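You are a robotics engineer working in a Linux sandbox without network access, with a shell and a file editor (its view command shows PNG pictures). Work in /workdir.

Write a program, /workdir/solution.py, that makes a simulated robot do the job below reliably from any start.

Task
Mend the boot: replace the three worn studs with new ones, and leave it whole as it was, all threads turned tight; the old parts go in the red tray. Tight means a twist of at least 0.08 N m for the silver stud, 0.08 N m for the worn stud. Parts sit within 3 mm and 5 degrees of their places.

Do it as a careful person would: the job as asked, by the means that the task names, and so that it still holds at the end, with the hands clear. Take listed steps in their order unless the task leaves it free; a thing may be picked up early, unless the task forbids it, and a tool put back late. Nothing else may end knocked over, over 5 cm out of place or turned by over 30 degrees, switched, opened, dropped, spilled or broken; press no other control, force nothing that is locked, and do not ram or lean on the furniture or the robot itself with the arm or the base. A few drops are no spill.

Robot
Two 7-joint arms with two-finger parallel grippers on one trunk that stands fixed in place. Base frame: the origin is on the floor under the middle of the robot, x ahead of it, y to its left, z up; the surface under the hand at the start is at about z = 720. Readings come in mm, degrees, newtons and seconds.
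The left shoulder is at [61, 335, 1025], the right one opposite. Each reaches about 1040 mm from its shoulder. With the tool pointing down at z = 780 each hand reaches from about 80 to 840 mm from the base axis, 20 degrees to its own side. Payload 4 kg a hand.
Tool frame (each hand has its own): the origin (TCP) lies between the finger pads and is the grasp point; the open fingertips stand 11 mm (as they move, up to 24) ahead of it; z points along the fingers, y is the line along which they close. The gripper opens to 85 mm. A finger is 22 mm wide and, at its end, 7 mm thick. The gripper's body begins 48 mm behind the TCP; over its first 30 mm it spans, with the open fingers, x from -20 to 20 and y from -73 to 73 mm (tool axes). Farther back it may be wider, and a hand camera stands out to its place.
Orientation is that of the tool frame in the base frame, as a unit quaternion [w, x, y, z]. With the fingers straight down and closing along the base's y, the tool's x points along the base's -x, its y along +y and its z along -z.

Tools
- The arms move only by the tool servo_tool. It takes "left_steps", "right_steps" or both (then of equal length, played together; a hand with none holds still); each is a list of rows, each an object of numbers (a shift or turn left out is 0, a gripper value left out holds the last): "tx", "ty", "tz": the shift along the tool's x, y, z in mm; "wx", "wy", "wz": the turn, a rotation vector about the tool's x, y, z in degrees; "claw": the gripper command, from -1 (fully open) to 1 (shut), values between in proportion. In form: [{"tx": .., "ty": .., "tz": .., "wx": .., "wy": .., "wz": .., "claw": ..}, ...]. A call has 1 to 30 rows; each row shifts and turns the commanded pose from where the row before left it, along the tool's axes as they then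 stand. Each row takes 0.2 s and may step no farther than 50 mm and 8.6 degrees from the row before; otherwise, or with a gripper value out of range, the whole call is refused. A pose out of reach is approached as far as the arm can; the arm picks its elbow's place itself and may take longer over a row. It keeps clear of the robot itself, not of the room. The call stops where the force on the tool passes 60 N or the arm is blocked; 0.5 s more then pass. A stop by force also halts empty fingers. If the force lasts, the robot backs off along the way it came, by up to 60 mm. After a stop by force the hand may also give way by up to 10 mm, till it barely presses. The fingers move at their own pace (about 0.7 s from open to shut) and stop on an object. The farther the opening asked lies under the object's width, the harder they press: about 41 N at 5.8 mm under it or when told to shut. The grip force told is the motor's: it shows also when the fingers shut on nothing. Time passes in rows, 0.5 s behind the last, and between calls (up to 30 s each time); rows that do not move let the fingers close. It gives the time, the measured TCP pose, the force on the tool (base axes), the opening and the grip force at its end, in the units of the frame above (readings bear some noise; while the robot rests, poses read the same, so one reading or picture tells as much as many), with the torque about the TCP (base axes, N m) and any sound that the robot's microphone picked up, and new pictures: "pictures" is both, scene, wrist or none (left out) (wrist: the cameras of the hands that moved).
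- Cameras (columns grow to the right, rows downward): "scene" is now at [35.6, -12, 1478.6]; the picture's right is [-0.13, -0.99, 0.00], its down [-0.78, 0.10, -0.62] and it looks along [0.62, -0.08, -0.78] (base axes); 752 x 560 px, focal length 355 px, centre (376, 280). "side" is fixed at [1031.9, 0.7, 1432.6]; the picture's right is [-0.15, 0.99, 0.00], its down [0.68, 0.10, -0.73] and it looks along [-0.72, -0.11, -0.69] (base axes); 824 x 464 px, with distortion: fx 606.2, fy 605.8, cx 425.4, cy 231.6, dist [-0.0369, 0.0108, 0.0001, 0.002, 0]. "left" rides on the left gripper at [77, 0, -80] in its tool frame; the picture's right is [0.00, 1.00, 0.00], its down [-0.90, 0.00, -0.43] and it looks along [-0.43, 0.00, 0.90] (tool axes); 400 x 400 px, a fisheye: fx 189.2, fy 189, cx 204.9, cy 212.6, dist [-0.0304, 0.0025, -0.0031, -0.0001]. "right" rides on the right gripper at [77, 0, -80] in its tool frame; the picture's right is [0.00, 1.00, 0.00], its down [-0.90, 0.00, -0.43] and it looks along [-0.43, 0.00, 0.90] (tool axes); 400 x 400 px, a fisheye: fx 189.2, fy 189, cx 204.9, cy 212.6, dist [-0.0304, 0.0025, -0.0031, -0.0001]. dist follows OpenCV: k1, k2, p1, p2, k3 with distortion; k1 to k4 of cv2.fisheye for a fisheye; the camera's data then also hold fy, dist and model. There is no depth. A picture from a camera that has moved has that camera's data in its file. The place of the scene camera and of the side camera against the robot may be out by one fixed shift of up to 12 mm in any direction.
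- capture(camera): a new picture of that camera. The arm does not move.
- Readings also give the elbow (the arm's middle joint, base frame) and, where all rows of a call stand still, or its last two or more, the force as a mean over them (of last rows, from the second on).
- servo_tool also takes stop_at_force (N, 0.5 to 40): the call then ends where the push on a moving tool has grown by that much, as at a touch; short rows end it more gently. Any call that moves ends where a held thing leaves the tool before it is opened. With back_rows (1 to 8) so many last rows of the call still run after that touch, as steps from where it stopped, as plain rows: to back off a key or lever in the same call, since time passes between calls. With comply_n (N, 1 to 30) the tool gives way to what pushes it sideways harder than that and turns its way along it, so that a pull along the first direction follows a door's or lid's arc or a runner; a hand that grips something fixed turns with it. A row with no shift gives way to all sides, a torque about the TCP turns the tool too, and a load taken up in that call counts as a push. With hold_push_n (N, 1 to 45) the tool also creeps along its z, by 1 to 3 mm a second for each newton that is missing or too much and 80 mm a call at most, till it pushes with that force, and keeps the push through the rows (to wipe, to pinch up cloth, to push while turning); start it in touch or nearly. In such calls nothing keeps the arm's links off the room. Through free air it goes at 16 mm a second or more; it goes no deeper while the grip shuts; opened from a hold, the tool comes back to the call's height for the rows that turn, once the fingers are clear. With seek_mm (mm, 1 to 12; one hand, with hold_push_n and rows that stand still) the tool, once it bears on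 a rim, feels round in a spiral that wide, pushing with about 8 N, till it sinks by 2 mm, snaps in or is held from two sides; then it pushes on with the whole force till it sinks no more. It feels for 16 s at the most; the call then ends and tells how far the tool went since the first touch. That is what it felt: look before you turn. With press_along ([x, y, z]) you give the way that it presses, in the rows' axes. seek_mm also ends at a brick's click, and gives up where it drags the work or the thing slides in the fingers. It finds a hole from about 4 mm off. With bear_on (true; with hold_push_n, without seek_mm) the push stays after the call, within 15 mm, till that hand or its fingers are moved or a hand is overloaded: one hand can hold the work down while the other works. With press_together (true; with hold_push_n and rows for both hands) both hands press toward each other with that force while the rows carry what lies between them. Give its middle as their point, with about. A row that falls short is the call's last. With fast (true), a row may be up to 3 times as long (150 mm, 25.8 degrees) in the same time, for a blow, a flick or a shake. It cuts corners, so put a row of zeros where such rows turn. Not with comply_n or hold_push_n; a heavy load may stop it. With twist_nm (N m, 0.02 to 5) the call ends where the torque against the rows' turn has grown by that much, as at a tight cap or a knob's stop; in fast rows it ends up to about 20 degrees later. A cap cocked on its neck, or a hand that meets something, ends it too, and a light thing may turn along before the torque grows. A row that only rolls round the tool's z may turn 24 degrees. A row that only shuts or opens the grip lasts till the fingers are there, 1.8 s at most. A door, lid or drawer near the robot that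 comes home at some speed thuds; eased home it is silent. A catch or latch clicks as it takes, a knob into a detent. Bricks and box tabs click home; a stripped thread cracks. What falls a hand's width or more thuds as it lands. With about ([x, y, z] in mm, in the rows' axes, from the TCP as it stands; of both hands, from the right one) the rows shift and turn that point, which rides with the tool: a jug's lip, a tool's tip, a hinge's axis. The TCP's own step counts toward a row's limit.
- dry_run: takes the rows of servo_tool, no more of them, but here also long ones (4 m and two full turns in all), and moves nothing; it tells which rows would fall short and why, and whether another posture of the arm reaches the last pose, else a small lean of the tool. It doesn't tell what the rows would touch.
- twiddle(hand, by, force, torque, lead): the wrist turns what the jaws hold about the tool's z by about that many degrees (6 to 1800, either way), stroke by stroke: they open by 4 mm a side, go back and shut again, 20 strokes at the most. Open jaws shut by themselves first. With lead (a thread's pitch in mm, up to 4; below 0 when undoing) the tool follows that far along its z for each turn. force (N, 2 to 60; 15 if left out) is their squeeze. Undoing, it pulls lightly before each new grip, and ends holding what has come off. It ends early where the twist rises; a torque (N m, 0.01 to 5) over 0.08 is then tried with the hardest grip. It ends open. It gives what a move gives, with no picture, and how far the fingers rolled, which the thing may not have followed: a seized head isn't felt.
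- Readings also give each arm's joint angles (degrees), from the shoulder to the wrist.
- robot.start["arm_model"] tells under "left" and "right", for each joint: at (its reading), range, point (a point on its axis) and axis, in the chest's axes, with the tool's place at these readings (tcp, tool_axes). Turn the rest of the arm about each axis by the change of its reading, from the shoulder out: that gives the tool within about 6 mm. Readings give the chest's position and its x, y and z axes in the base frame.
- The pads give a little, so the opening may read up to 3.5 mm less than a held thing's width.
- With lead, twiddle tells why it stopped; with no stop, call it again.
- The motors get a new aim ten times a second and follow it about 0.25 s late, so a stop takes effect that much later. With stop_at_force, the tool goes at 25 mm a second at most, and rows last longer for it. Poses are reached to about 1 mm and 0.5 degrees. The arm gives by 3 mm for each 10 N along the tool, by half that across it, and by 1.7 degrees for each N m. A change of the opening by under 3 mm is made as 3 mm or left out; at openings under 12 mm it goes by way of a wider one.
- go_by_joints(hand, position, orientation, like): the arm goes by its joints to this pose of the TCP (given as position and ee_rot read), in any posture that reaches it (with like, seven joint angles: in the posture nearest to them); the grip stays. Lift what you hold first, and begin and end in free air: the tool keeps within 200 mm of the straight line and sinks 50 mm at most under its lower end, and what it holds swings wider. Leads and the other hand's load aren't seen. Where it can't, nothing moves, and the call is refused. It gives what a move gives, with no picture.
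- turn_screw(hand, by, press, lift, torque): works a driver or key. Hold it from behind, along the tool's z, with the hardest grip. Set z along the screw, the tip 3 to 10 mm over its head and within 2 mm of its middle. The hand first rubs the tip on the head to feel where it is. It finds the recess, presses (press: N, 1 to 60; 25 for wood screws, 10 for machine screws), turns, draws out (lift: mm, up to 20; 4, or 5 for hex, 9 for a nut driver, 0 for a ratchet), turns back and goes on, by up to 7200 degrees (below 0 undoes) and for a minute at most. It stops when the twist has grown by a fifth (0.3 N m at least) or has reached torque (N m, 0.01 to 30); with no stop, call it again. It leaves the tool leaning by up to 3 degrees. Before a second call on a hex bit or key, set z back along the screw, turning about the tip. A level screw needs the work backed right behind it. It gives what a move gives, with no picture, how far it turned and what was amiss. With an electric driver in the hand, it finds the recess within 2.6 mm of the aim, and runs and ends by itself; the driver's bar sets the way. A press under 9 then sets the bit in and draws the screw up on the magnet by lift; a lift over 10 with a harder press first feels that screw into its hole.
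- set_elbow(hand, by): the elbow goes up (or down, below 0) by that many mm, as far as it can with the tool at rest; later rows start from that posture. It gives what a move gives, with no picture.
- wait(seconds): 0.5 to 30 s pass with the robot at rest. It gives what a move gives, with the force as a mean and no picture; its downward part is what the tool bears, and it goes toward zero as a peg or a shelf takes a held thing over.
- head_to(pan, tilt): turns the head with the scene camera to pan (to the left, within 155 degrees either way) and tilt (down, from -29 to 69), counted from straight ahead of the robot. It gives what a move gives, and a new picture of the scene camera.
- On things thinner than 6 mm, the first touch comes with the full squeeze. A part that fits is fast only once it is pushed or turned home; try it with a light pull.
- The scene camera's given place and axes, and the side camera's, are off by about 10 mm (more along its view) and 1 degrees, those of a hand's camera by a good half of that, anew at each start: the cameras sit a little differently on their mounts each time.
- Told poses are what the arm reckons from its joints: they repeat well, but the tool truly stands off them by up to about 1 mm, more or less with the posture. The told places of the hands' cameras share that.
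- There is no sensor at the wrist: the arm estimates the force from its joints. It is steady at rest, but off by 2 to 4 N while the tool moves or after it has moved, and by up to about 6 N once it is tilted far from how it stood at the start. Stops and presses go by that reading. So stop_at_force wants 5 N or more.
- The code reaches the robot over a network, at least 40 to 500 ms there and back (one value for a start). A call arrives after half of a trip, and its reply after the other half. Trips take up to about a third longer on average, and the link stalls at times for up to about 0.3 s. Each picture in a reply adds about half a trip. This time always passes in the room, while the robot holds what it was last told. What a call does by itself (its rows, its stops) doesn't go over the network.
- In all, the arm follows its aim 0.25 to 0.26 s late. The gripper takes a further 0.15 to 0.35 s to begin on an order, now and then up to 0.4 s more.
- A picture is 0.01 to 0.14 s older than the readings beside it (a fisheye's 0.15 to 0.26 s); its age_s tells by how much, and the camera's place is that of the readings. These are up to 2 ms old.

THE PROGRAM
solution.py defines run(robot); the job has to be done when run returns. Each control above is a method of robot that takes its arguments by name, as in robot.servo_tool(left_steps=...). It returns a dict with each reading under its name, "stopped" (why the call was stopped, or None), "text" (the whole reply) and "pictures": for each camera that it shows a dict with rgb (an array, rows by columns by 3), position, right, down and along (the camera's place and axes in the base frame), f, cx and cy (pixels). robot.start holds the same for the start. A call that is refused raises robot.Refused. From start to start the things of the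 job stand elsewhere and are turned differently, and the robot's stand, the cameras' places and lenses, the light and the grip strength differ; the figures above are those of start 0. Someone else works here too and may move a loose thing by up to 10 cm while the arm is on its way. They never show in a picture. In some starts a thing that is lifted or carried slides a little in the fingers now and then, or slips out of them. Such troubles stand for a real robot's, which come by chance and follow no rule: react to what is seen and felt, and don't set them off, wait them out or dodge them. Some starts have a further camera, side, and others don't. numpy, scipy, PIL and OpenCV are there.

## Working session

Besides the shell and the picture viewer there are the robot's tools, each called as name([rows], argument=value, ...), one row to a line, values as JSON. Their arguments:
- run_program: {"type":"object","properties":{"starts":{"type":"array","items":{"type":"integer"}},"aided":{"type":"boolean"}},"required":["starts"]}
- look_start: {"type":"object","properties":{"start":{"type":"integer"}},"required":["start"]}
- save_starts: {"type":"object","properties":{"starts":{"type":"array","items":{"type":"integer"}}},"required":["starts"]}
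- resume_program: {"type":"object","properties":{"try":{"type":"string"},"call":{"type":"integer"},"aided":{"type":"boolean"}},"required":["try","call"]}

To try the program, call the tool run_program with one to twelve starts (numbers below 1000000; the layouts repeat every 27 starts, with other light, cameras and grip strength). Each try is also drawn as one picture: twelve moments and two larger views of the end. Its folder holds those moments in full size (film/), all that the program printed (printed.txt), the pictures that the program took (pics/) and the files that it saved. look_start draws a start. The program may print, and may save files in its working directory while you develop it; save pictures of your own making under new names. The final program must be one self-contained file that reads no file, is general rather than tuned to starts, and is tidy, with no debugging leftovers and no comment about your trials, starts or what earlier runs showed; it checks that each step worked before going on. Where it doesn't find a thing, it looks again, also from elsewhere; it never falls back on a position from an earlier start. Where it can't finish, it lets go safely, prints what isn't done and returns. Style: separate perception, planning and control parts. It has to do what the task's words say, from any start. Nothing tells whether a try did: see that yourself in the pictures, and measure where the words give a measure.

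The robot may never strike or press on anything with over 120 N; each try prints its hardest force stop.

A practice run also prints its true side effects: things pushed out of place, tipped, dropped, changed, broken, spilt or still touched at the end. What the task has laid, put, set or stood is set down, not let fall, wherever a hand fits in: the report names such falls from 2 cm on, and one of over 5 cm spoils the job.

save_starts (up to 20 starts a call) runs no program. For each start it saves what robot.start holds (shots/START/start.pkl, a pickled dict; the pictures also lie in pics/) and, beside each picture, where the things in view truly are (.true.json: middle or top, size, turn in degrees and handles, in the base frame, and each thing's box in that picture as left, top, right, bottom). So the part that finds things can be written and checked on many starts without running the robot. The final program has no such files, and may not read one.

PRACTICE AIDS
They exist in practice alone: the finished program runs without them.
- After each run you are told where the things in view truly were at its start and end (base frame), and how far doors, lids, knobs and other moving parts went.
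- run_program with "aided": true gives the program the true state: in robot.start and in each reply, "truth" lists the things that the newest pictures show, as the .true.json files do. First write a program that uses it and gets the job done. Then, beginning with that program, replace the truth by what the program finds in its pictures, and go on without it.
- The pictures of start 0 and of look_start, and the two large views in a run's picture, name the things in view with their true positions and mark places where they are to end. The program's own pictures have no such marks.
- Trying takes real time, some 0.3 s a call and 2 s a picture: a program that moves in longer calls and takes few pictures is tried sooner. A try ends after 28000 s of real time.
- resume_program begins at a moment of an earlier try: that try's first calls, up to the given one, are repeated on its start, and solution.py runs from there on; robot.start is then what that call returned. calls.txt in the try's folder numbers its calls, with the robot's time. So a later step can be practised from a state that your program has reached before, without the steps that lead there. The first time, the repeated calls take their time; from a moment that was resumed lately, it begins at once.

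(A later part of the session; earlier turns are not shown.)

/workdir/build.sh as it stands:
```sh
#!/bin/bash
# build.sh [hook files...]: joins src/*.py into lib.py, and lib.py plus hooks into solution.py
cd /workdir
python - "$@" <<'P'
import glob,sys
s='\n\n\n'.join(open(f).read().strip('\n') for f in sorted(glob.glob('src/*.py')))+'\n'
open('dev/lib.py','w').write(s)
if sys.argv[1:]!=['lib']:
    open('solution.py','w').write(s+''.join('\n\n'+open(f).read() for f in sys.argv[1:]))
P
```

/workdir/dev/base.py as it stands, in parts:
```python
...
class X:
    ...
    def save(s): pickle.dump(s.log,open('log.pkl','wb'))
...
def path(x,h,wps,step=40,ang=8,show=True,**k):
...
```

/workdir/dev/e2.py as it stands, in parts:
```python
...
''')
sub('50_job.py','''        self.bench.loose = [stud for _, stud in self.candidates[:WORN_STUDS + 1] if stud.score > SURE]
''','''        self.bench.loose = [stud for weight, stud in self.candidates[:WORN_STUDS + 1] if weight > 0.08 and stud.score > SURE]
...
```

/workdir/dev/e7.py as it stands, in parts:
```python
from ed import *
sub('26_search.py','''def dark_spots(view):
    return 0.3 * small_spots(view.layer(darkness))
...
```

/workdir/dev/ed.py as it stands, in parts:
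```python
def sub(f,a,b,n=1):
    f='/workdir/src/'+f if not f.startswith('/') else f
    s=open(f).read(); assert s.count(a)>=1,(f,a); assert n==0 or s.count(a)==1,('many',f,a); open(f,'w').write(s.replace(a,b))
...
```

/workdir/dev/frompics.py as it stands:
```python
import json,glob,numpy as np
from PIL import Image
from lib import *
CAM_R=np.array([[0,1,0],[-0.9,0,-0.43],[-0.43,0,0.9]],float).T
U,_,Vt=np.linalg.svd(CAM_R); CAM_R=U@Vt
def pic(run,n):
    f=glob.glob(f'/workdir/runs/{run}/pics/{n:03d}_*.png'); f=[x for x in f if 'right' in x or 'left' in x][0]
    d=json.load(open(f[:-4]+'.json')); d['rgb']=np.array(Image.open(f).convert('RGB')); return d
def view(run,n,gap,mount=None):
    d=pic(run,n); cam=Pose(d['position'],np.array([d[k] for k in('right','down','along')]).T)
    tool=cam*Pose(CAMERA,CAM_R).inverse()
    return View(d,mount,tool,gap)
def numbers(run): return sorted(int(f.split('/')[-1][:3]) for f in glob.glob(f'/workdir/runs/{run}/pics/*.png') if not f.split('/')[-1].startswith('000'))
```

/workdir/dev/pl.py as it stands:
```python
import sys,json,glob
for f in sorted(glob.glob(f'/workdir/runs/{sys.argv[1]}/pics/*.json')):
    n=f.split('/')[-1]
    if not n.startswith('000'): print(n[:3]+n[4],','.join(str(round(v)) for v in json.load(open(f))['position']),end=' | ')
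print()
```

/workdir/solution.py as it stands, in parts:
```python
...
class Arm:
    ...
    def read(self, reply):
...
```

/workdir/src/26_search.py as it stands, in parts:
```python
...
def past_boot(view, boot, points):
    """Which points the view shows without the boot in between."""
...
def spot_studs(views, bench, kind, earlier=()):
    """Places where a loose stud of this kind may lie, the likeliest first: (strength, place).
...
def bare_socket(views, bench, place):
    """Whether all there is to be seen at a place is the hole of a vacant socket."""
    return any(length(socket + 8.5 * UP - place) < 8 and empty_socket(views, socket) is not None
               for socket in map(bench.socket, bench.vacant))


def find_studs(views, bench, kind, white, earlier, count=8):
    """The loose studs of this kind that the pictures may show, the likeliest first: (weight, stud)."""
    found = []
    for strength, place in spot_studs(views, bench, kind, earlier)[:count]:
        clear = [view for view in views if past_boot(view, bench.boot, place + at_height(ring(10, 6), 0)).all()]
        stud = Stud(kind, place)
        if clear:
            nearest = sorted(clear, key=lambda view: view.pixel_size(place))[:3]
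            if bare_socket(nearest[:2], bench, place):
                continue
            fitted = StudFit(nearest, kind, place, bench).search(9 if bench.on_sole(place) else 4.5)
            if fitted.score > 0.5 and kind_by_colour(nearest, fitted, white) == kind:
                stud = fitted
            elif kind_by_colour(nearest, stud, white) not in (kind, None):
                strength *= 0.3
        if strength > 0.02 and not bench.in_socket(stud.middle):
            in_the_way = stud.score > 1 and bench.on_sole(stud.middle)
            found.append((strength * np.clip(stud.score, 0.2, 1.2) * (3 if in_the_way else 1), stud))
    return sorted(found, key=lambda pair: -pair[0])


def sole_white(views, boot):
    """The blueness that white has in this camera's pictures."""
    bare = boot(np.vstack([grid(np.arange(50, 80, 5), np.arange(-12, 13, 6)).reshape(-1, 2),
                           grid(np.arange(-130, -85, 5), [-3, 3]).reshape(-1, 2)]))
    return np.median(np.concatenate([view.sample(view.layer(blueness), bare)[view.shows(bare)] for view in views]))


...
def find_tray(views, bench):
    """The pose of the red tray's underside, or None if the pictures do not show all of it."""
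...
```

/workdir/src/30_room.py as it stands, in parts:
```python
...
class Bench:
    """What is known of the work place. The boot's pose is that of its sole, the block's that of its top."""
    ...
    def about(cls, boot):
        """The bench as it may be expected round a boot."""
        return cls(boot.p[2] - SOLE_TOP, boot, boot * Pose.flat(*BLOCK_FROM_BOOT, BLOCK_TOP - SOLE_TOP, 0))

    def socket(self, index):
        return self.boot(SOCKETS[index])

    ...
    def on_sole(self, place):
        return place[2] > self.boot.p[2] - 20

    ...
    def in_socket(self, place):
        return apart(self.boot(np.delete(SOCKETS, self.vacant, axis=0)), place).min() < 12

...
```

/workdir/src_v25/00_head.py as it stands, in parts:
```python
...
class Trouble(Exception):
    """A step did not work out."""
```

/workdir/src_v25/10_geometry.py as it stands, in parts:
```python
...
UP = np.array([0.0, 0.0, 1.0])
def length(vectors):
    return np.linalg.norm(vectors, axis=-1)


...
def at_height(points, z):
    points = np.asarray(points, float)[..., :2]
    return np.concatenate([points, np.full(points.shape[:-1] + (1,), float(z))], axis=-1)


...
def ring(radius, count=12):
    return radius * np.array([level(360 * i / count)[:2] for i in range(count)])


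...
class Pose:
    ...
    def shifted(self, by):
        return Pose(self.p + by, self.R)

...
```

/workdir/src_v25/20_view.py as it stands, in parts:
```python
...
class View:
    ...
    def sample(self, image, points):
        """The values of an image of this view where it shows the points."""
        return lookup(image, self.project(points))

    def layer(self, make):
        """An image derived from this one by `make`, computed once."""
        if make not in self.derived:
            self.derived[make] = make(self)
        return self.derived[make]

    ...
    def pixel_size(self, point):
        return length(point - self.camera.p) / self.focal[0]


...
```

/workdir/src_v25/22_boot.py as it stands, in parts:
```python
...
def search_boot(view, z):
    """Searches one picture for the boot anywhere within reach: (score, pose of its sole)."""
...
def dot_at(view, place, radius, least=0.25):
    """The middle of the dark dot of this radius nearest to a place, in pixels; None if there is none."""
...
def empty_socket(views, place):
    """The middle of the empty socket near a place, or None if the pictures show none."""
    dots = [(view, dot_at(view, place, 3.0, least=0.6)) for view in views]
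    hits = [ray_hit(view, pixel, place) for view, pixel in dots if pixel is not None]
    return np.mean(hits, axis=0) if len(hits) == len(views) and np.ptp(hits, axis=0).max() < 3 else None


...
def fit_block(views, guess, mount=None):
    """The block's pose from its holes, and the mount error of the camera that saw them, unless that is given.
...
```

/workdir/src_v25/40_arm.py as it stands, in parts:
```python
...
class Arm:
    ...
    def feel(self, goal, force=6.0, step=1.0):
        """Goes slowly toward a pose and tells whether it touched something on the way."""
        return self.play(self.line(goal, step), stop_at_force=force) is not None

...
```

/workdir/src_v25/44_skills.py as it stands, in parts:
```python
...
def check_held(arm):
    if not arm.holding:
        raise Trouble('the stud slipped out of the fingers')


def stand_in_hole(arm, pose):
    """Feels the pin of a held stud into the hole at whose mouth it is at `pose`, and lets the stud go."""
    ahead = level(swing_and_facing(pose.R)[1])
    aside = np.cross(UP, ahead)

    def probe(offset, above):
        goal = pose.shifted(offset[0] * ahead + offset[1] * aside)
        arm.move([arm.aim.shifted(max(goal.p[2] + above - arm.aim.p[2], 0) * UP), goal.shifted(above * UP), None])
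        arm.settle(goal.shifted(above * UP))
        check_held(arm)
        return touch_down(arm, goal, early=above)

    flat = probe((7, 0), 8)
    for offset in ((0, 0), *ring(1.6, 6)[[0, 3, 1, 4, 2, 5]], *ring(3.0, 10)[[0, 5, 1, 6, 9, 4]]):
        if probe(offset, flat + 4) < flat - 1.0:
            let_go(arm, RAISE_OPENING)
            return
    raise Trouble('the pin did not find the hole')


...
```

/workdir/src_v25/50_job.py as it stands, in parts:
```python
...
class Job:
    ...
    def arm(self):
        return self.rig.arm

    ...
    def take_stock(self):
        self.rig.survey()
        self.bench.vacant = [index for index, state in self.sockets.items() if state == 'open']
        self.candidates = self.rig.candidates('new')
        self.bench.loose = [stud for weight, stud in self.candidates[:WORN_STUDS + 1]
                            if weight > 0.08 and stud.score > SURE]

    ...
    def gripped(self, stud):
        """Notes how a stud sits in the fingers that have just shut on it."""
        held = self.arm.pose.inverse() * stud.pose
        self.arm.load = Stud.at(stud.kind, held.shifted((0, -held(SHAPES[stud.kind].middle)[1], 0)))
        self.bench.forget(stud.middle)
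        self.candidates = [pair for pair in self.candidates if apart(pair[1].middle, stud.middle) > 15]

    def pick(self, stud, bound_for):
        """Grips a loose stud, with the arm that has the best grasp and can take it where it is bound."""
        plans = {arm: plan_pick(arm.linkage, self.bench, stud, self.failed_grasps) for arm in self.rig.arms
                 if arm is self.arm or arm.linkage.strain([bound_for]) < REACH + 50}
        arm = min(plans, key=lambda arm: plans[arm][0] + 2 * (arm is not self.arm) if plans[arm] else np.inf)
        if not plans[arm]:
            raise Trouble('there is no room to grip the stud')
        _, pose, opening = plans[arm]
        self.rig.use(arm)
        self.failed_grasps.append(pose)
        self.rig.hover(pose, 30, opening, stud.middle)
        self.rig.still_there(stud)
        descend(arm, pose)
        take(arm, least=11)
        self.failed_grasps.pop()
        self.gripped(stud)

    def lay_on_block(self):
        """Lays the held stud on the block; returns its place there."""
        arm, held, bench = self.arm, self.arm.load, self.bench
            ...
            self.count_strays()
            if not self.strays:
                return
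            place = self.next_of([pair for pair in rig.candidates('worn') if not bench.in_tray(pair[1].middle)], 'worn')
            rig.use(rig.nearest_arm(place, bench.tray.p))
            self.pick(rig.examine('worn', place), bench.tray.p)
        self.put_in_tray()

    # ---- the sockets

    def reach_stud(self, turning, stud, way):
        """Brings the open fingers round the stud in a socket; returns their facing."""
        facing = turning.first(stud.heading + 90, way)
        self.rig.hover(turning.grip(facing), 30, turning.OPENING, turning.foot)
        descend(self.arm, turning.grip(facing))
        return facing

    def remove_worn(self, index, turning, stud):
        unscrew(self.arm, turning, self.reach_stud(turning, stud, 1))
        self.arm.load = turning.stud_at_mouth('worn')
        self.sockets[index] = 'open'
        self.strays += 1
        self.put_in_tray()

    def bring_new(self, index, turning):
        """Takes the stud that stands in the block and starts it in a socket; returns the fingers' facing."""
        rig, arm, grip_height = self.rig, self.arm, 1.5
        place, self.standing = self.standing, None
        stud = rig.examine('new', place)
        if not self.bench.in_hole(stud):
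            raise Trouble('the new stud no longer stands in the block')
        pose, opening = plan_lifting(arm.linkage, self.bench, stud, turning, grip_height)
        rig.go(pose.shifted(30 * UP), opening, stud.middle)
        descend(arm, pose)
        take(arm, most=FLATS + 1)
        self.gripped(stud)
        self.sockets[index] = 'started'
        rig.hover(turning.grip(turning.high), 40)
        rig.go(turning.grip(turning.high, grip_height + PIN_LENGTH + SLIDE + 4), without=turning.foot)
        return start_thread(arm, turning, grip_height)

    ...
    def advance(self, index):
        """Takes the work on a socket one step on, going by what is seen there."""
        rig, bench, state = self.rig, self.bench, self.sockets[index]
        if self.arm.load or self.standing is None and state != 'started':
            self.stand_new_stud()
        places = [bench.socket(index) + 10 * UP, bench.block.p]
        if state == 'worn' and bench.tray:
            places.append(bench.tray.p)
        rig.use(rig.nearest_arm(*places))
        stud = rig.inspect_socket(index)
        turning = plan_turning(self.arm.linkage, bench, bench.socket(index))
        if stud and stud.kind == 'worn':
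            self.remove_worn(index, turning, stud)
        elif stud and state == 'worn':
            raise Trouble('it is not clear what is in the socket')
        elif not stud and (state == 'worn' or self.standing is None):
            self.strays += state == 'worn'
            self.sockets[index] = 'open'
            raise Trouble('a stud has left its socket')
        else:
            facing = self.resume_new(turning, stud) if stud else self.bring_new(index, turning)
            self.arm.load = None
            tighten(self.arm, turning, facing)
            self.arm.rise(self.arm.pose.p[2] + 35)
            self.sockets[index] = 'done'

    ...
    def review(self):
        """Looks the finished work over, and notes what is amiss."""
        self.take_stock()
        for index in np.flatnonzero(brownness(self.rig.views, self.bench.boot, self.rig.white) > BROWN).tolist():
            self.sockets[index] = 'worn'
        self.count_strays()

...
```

View /workdir/m1.png

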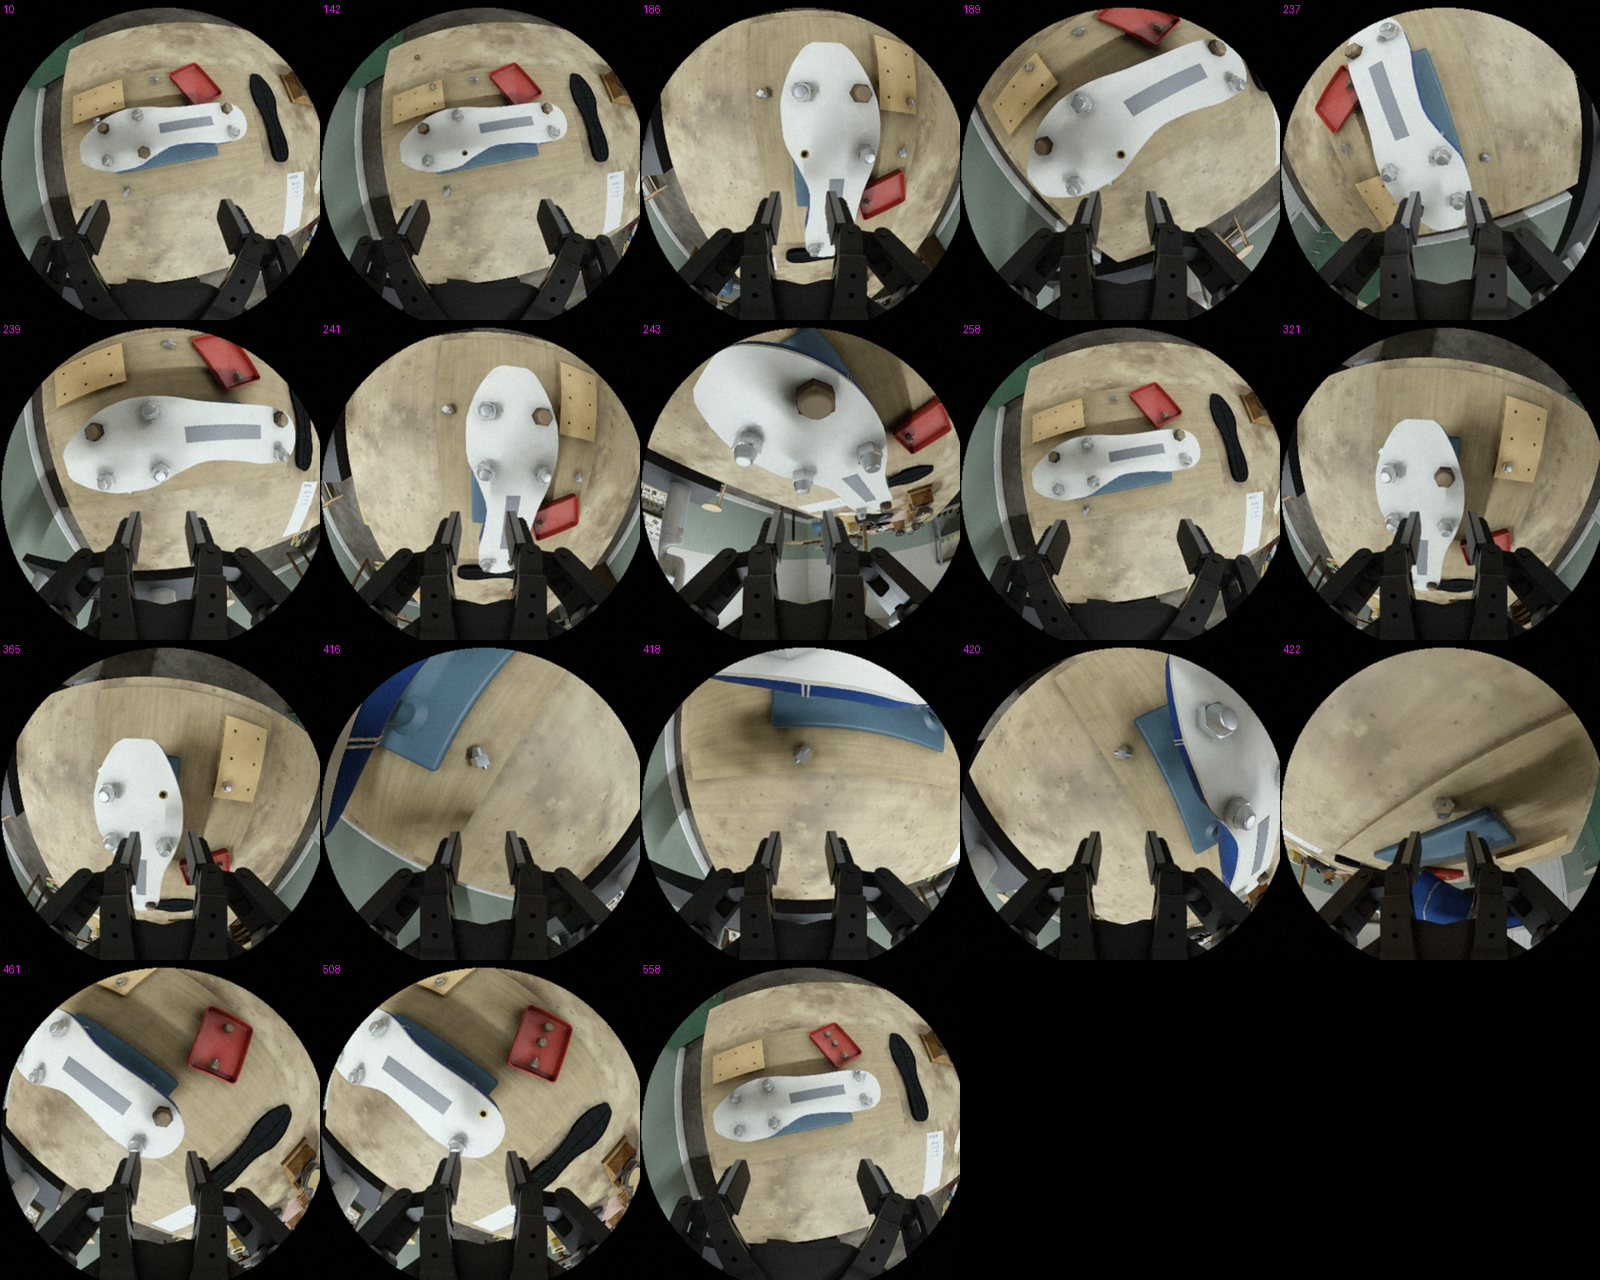

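```bash
cd /workdir/dev; ../build.sh lib; cat > t159.py <<'P'
from frompics import *
R='027_start159'
first=[view(R,n,85) for n in (10,13,15,18,20,23,25)]
near=[view(R,n,36) for n in (28,30,33,35)]
score,boot=search_boot(first[0],852)
bench=Bench.about(boot)
bench.block,mount=fit_block(first+near,bench.block)
white=sole_white(first,bench.boot)
vs=[view(R,n,85,mount) for n in (142,144,146,148,150,153,155)]
bench.boot=search_boot(vs[0],852)[1]; bench.tray=find_tray(vs,bench); bench.vacant=[3]
s=bench.socket(3); print(s)
for w,st in find_studs(vs,bench,'new',white,first): print(f'  {w:.2f}',st.middle.round(),st.pose and (round(st.tilt),round(st.score,2)))
for w,p in spot_studs(vs,bench,'new',first)[:8]: print(round(w,2),p.round(1),length(s+8.5*UP-p).round(1))
v2=[v for v in vs if past_boot(v,bench.boot,s+8*UP+at_height(ring(10,6),0)).all()]
v2=sorted(v2,key=lambda v:v.pixel_size(s))[:3]
print(empty_socket(v2[:2],s),[ (round(v.pixel_size(s),2), dot_at(v,s,3.0,least=0.6) is not None, round(float(v.sample(cv2.dilate(v.layer(dark_dots),np.ones((7,7))),s)),2)) for v in v2])
P
python t159.py
```

```text
[ 555.19561837 -401.24131242  852.        ]
  0.37 [ 759. -337.  751.] (42, np.float64(0.96))
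  0.31 [ 554. -403.  862.] (91, np.float64(0.94))
  0.24 [ 758. -444.  738.] (95, np.float64(1.06))
  0.21 [ 491. -331.  740.] (180, np.float64(0.93))
  0.02 [ 616. -323.  746.] None
  0.01 [ 621. -344.  860.] None
  0.01 [ 708. -491.  738.] None
  0.00 [ 919. -284.  728.] None
0.39 [ 759.5 -337.7  749.5] 241.0
0.32 [ 555.5 -400.6  860.5] 0.7
0.22 [ 759.4 -442.7  737.5] 242.0
0.22 [ 492.5 -331.6  737.5] 154.6
0.08 [ 615.5 -322.6  745.5] 151.8
0.08 [ 918.5 -283.8  728.5] 404.0
0.06 [ 621.5 -343.6  860.5] 87.8
0.06 [ 708.4 -490.7  737.5] 215.9
None [(np.float64(1.18), True, 0.8), (np.float64(1.48), False, 0.57)]
```

```bash
cd /workdir; cp -r src src_v26; python - <<'P'
import sys; sys.path.insert(0,'dev')
from ed import sub
sub('26_search.py',"bare_socket(nearest[:2], bench, place)","bare_socket(nearest[:1], bench, place)")
sub('44_skills.py',"""def stand_in_hole(""",'''def check_loose(arm):
    """Draws lightly on the stud that the fingers have taken, to be sure that it is not fast."""
    fast = arm.feel(arm.aim.shifted(12 * UP), force=9, step=2)
    check_held(arm)
    if fast:
        arm.load = None
        raise Trouble('the stud is not loose')


def stand_in_hole(''')
sub('50_job.py',"""        self.failed_grasps.pop()
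        self.gripped(stud)
""","""        self.failed_grasps.pop()
        self.gripped(stud)
        if self.bench.on_sole(stud.middle):
            check_loose(arm)
""")
sub('50_job.py',"""        self.bench.vacant = [index for index, state in self.sockets.items() if state == 'open']
        self.candidates = self.rig""","""        self.candidates = self.rig""")
sub('50_job.py',"""    # ---- the sockets

""",'''    # ---- the sockets

    def note(self, index, state):
        """Notes a socket's new state; whatever is in a socket does not count as a loose stud."""
        self.sockets[index] = state
        self.bench.vacant = [index for index, state in self.sockets.items() if state == 'open']
        self.candidates = [pair for pair in self.candidates if not self.bench.in_socket(pair[1].middle)]

''')
sub('50_job.py',"self.sockets[index] = 'open'","self.note(index, 'open')",0)
sub('50_job.py',"self.sockets[index] = 'started'","self.note(index, 'started')")
sub('50_job.py',"self.sockets[index] = 'done'","self.note(index, 'done')")
sub('50_job.py',"self.sockets[index] = 'worn'","self.note(index, 'worn')")
P
grep -n "self.sockets\[" src/50_job.py; ./build.sh; (cd dev; python t159.py | head -5); python dev/pl.py 027_start155;  python dev/pl.py 027_start149
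```

```text
150:        self.sockets[index] = state
198:        rig, bench, state = self.rig, self.bench, self.sockets[index]
[ 555.19561837 -401.24131242  852.        ]
  0.37 [ 759. -337.  751.] (42, np.float64(0.96))
  0.24 [ 758. -444.  738.] (95, np.float64(1.06))
  0.21 [ 491. -331.  740.] (180, np.float64(0.93))
  0.02 [ 616. -323.  746.] None
008r 588,-53,1079 | 011r 609,-45,1079 | 013r 758,132,1030 | 015r 754,-60,1030 | 018r 727,-253,1029 | 020r 477,-263,1030 | 022r 482,-66,1030 | 025r 488,127,1029 | 027r 394,116,1030 | 030r 388,-138,1030 | 033r 472,-135,906 | 035r 538,-122,906 | 038r 561,-186,906 | 040r 503,-219,906 | 049r 597,-115,903 | 051r 594,-92,878 | 054r 585,-87,927 | 060l 615,15,1080 | 062l 532,-116,906 | 065l 568,-171,906 | 067l 518,-216,906 | 070l 466,-176,906 | 072l 476,-107,836 | 086l 567,-184,891 | 088l 504,-239,890 | 090l 537,-260,877 | 105l 502,-239,892 | 108l 567,-183,893 | 113r 533,-240,893 | 135r 502,-114,888 | 137r 532,-194,887 | 140r 681,-140,992 | 142r 648,-57,992 | 181r 498,7,917 | 183r 566,104,879 | 187r 566,104,840 | 190r 648,-57,991 | 193r 680,-141,991 | 195r 533,-195,887 | 197r 503,-115,887 | 245r 593,-168,877 | 247r 596,-151,877 | 249r 577,-140,877 | 251r 490,-157,852 | 262r 525,-91,890 | 264r 560,-170,889 | 266r 572,-232,830 | 280r 609,-45,1078 | 282r 757,133,1029 | 284r 755,-60,1030 | 286r 727,-252,1030 | 288r 478,-263,1030 | 290r 483,-66,1030 | 293r 489,127,1030 | 295r 394,115,1030 | 297r 388,-138,1030 | 299r 495,-76,892 | 301r 568,-119,891 | 304r 548,-162,893 | 324r 471,-117,887 | 327r 541,-165,887 | 329r 745,-53,992 | 331r 663,-8,992 | 368r 501,5,916 | 370r 526,48,879 | 374r 527,48,842 | 377r 663,-7,991 | 379r 744,-52,992 | 381r 542,-165,887 | 383r 471,-118,887 | 425r 796,-223,865 | 427r 849,-132,875 | 429r 764,-99,865 | 431r 857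,-141,879 | 445r 526,-90,890 | 447r 560,-169,890 | 449r 532,-192,893 | 467r 502,-116,888 | 470r 533,-196,887 | 474l 651,41,992 | 476l 686,125,992 | 508l 499,18,916 | 510l 463,-49,880 | 514l 462,-49,842 | 517l 651,43,992 | 519l 686,125,992 | 521l 541,-159,887 | 523l 478,-216,886 | 568l 611,15,1080 | 570l 754,163,1030 | 572l 757,-30,1029 | 574l 737,-224,1030 | 576l 491,-228,1030 | 578l 486,-24,1030 | 580l 480,166,1031 | 582l 395,117,1030 | 584l 389,-137,1030 | 587l 498,20,916 | 
008r 614,-40,1079 | 011r 607,-42,1080 | 014r 754,137,1030 | 016r 752,-55,1030 | 019r 726,-247,1030 | 021r 477,-261,1030 | 024r 480,-62,1029 | 026r 484,129,1030 | 029r 392,119,1030 | 031r 385,-133,1030 | 034r 470,-132,906 | 036r 537,-119,907 | 039r 560,-181,906 | 041r 502,-216,906 | 050r 574,-92,879 | 052r 579,-71,879 | 056r 489,-61,879 | 060r 502,-143,851 | 076r 560,-166,891 | 079r 526,-87,891 | 081r 487,-92,894 | 107r 533,-192,887 | 110r 502,-112,887 | 112r 648,-54,992 | 114r 682,-137,991 | 151r 508,150,916 | 153r 515,268,880 | 158r 516,269,842 | 161r 648,-55,992 | 163r 682,-138,992 | 166r 534,-192,887 | 168r 502,-111,888 | 215r 537,21,878 | 217r 549,100,878 | 220r 469,98,878 | 222r 549,127,865 | 233r 525,-86,889 | 235r 560,-165,889 | 237r 487,-92,894 | 261r 534,-192,888 | 263r 503,-112,888 | 266r 699,4,992 | 268r 735,-78,992 | 304r 509,151,916 | 306r 515,200,880 | 310r 516,200,842 | 313r 697,4,992 | 316r 735,-76,993 | 318r 533,-191,888 | 320r 503,-112,888 | 365r 505,-344,869 | 367r 561,-286,870 | 369r 495,-242,870 | 371r 528,-224,856 | 382r 526,-88,895 | 384r 560,-165,894 | 386r 580,-190,876 | 399r 560,-165,889 | 401r 525,-87,890 | 403r 553,-201,877 | 415r 608,-42,1080 | 417r 754,138,1030 | 419r 752,-56,1030 | 421r 726,-246,1031 | 423r 476,-262,1029 | 425r 480,-63,1029 | 427r 485,130,1030 | 429r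 391,119,1030 | 431r 385,-134,1029 | 434r 495,-137,880 | 436r 580,-130,881 | 438r 583,-156,881 | 441r 483,-144,852 | 452r 495,-90,899 | 454r 567,-134,900 | 456r 566,-75,876 | 466r 494,-90,888 | 468r 567,-135,888 | 471r 484,-93,893 | 487r 605,-41,1079 | 489r 752,94,1029 | 491r 752,-100,1030 | 493r 726,-292,1030 | 495r 476,-306,1029 | 497r 480,-108,1029 | 499r 484,85,1029 | 501r 390,74,1030 | 504r 385,-180,1029 | 506r 562,-115,892 | 508r 542,-197,891 | 510r 490,-108,894 | 531r 508,-211,887 | 533r 529,-128,887 | 537l 614,17,1080 | 539l 556,-132,907 | 541l 554,-199,906 | 543l 488,-207,907 | 545l 468,-143,907 | 547l 621,50,993 | 549l 698,98,993 | 583l 510,161,917 | 585l 515,76,880 | 589l 514,77,841 | 592l 620,47,992 | 594l 696,95,993 | 596l 537,-189,887 | 598l 452,-198,888 | 639l 608,16,1080 | 641l 749,165,1030 | 643l 754,-28,1030 | 645l 735,-222,1029 | 647l 490,-227,1030 | 649l 484,-24,1030 | 651l 476,166,1030 | 653l 391,118,1030 | 655l 386,-135,1030 | 657l 508,156,917 | 
```

```bash
cd /workdir; python - <<'P'
from PIL import Image, ImageDraw
L=[('155',n) for n in (249,251,262,264,266,299,301,304)]+[('149',n) for n in (371,382,384,386,399,401,403,434,441,452,456,466)]
W=Image.new('RGB',(1600,1280))
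for i,(r,n) in enumerate(L):
    m=Image.open(f'runs/027_start{r}/pics/{n:03d}_right.png').convert('RGB').resize((320,320),Image.LANCZOS); ImageDraw.Draw(m).text((3,3),f'{r}:{n}',fill=(255,0,255)); W.paste(m,(i%5*320,i//5*320))
W.save('m1.png')
P
```

```text
(no output)
```

View /workdir/m1.png

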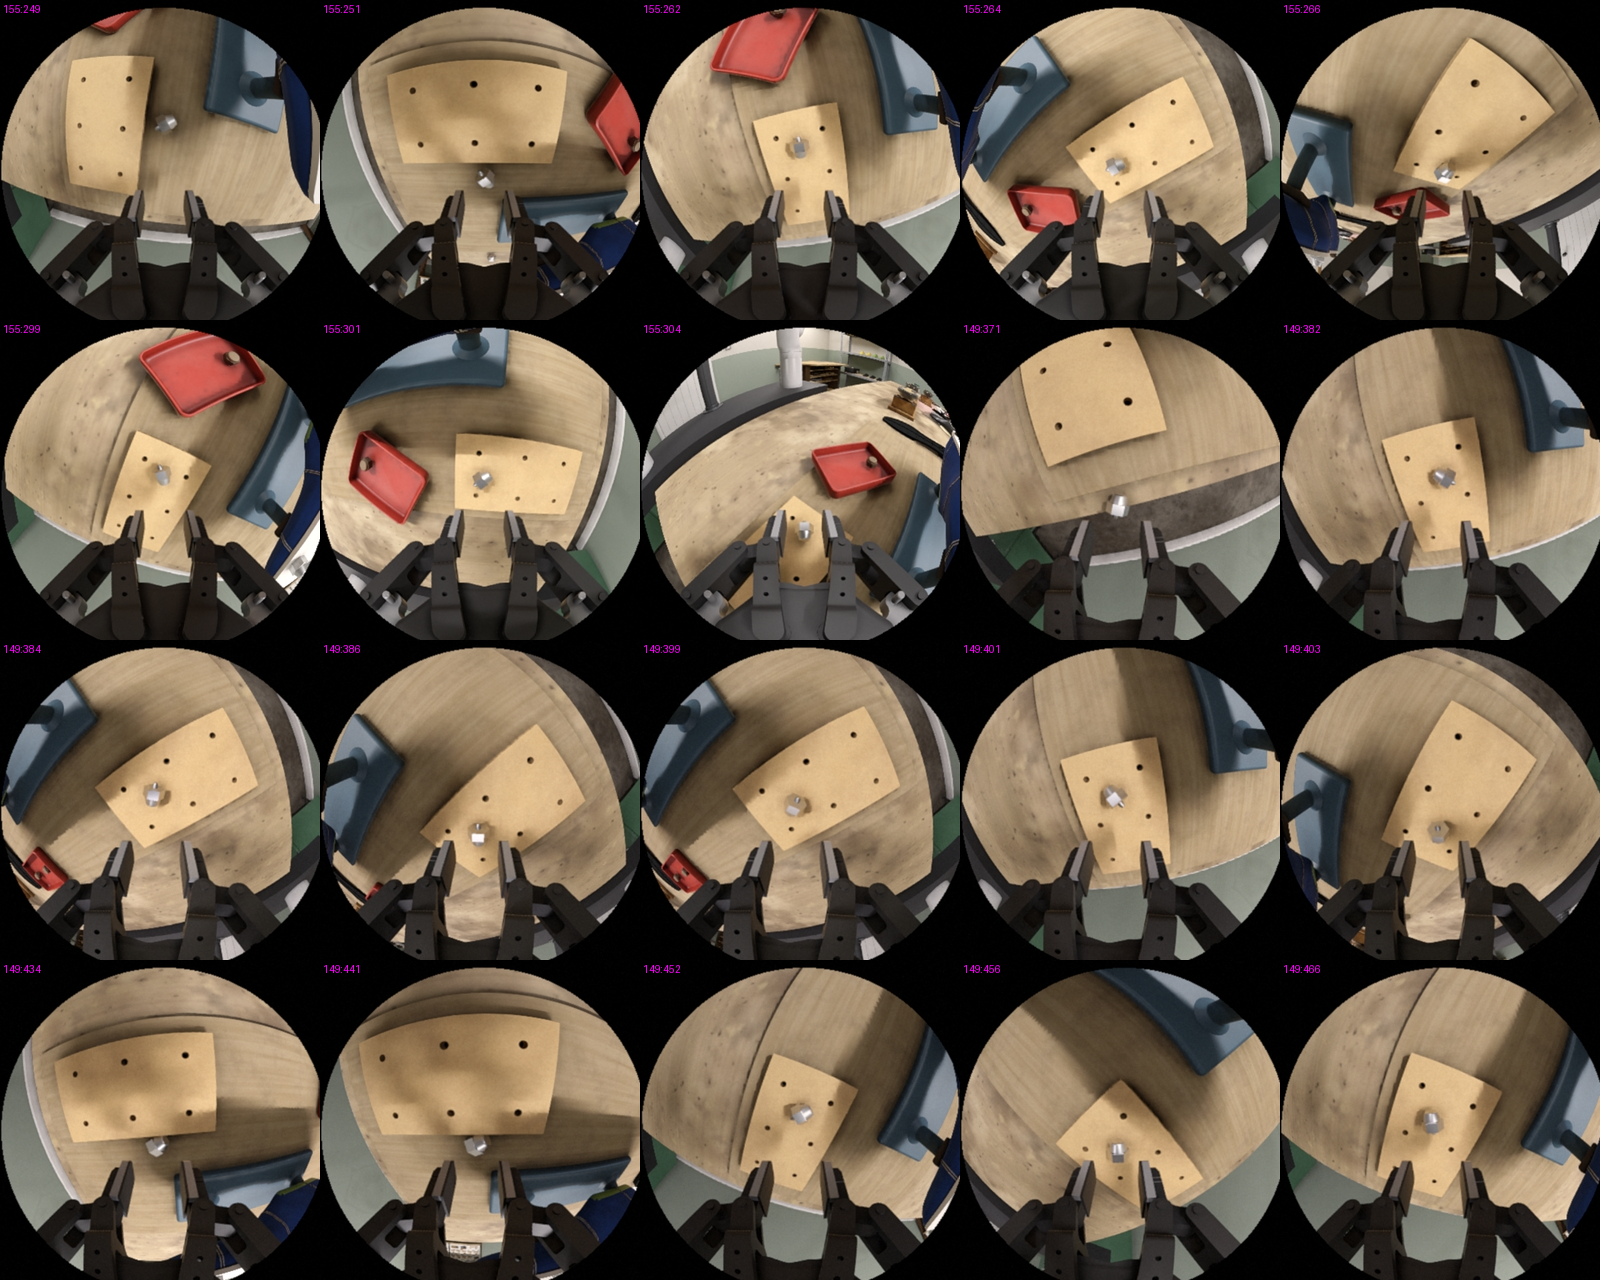

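```bash
cd /workdir && awk 'length>120{print FILENAME":"FNR}' src/*.py; ./build.sh && wc -l solution.py src/*.py && python3 -c "import ast;ast.parse(open('solution.py').read())" && diff -r src src_v26
```

```text
  2158 solution.py
    62 src/00_head.py
   123 src/10_geometry.py
    92 src/20_view.py
   139 src/22_boot.py
   236 src/24_stud.py
   184 src/26_search.py
   233 src/30_room.py
   259 src/34_plans.py
   137 src/40_arm.py
   175 src/44_skills.py
   196 src/48_rig.py
   300 src/50_job.py
  4294 total
diff -r src/26_search.py src_v26/26_search.py
109c109
<             if bare_socket(nearest[:1], bench, place):
---
>             if bare_socket(nearest[:2], bench, place):
diff -r src/44_skills.py src_v26/44_skills.py
55,63d54
< def check_loose(arm):
<     """Draws lightly on the stud that the fingers have taken, to be sure that it is not fast."""
<     fast = arm.feel(arm.aim.shifted(12 * UP), force=9, step=2)
<     check_held(arm)
<     if fast:
<         arm.load = None
<         raise Trouble('the stud is not loose')
< 
< 
diff -r src/50_job.py src_v26/50_job.py
32a33
>         self.bench.vacant = [index for index, state in self.sockets.items() if state == 'open']
69,70d69
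<         if self.bench.on_sole(stud.middle):
<             check_loose(arm)
148,153d146
<     def note(self, index, state):
<         """Notes a socket's new state; whatever is in a socket does not count as a loose stud."""
<         self.sockets[index] = state
<         self.bench.vacant = [index for index, state in self.sockets.items() if state == 'open']
<         self.candidates = [pair for pair in self.candidates if not self.bench.in_socket(pair[1].middle)]
< 
164c157
<         self.note(index, 'open')
---
>         self.sockets[index] = 'open'
180c173
<         self.note(index, 'started')
---
>         self.sockets[index] = 'started'
213c206
<             self.note(index, 'open')
---
>             self.sockets[index] = 'open'
220c213
<             self.note(index, 'done')
---
>             self.sockets[index] = 'done'
236c229
<             self.note(index, 'worn')
---
>             self.sockets[index] = 'worn'
```

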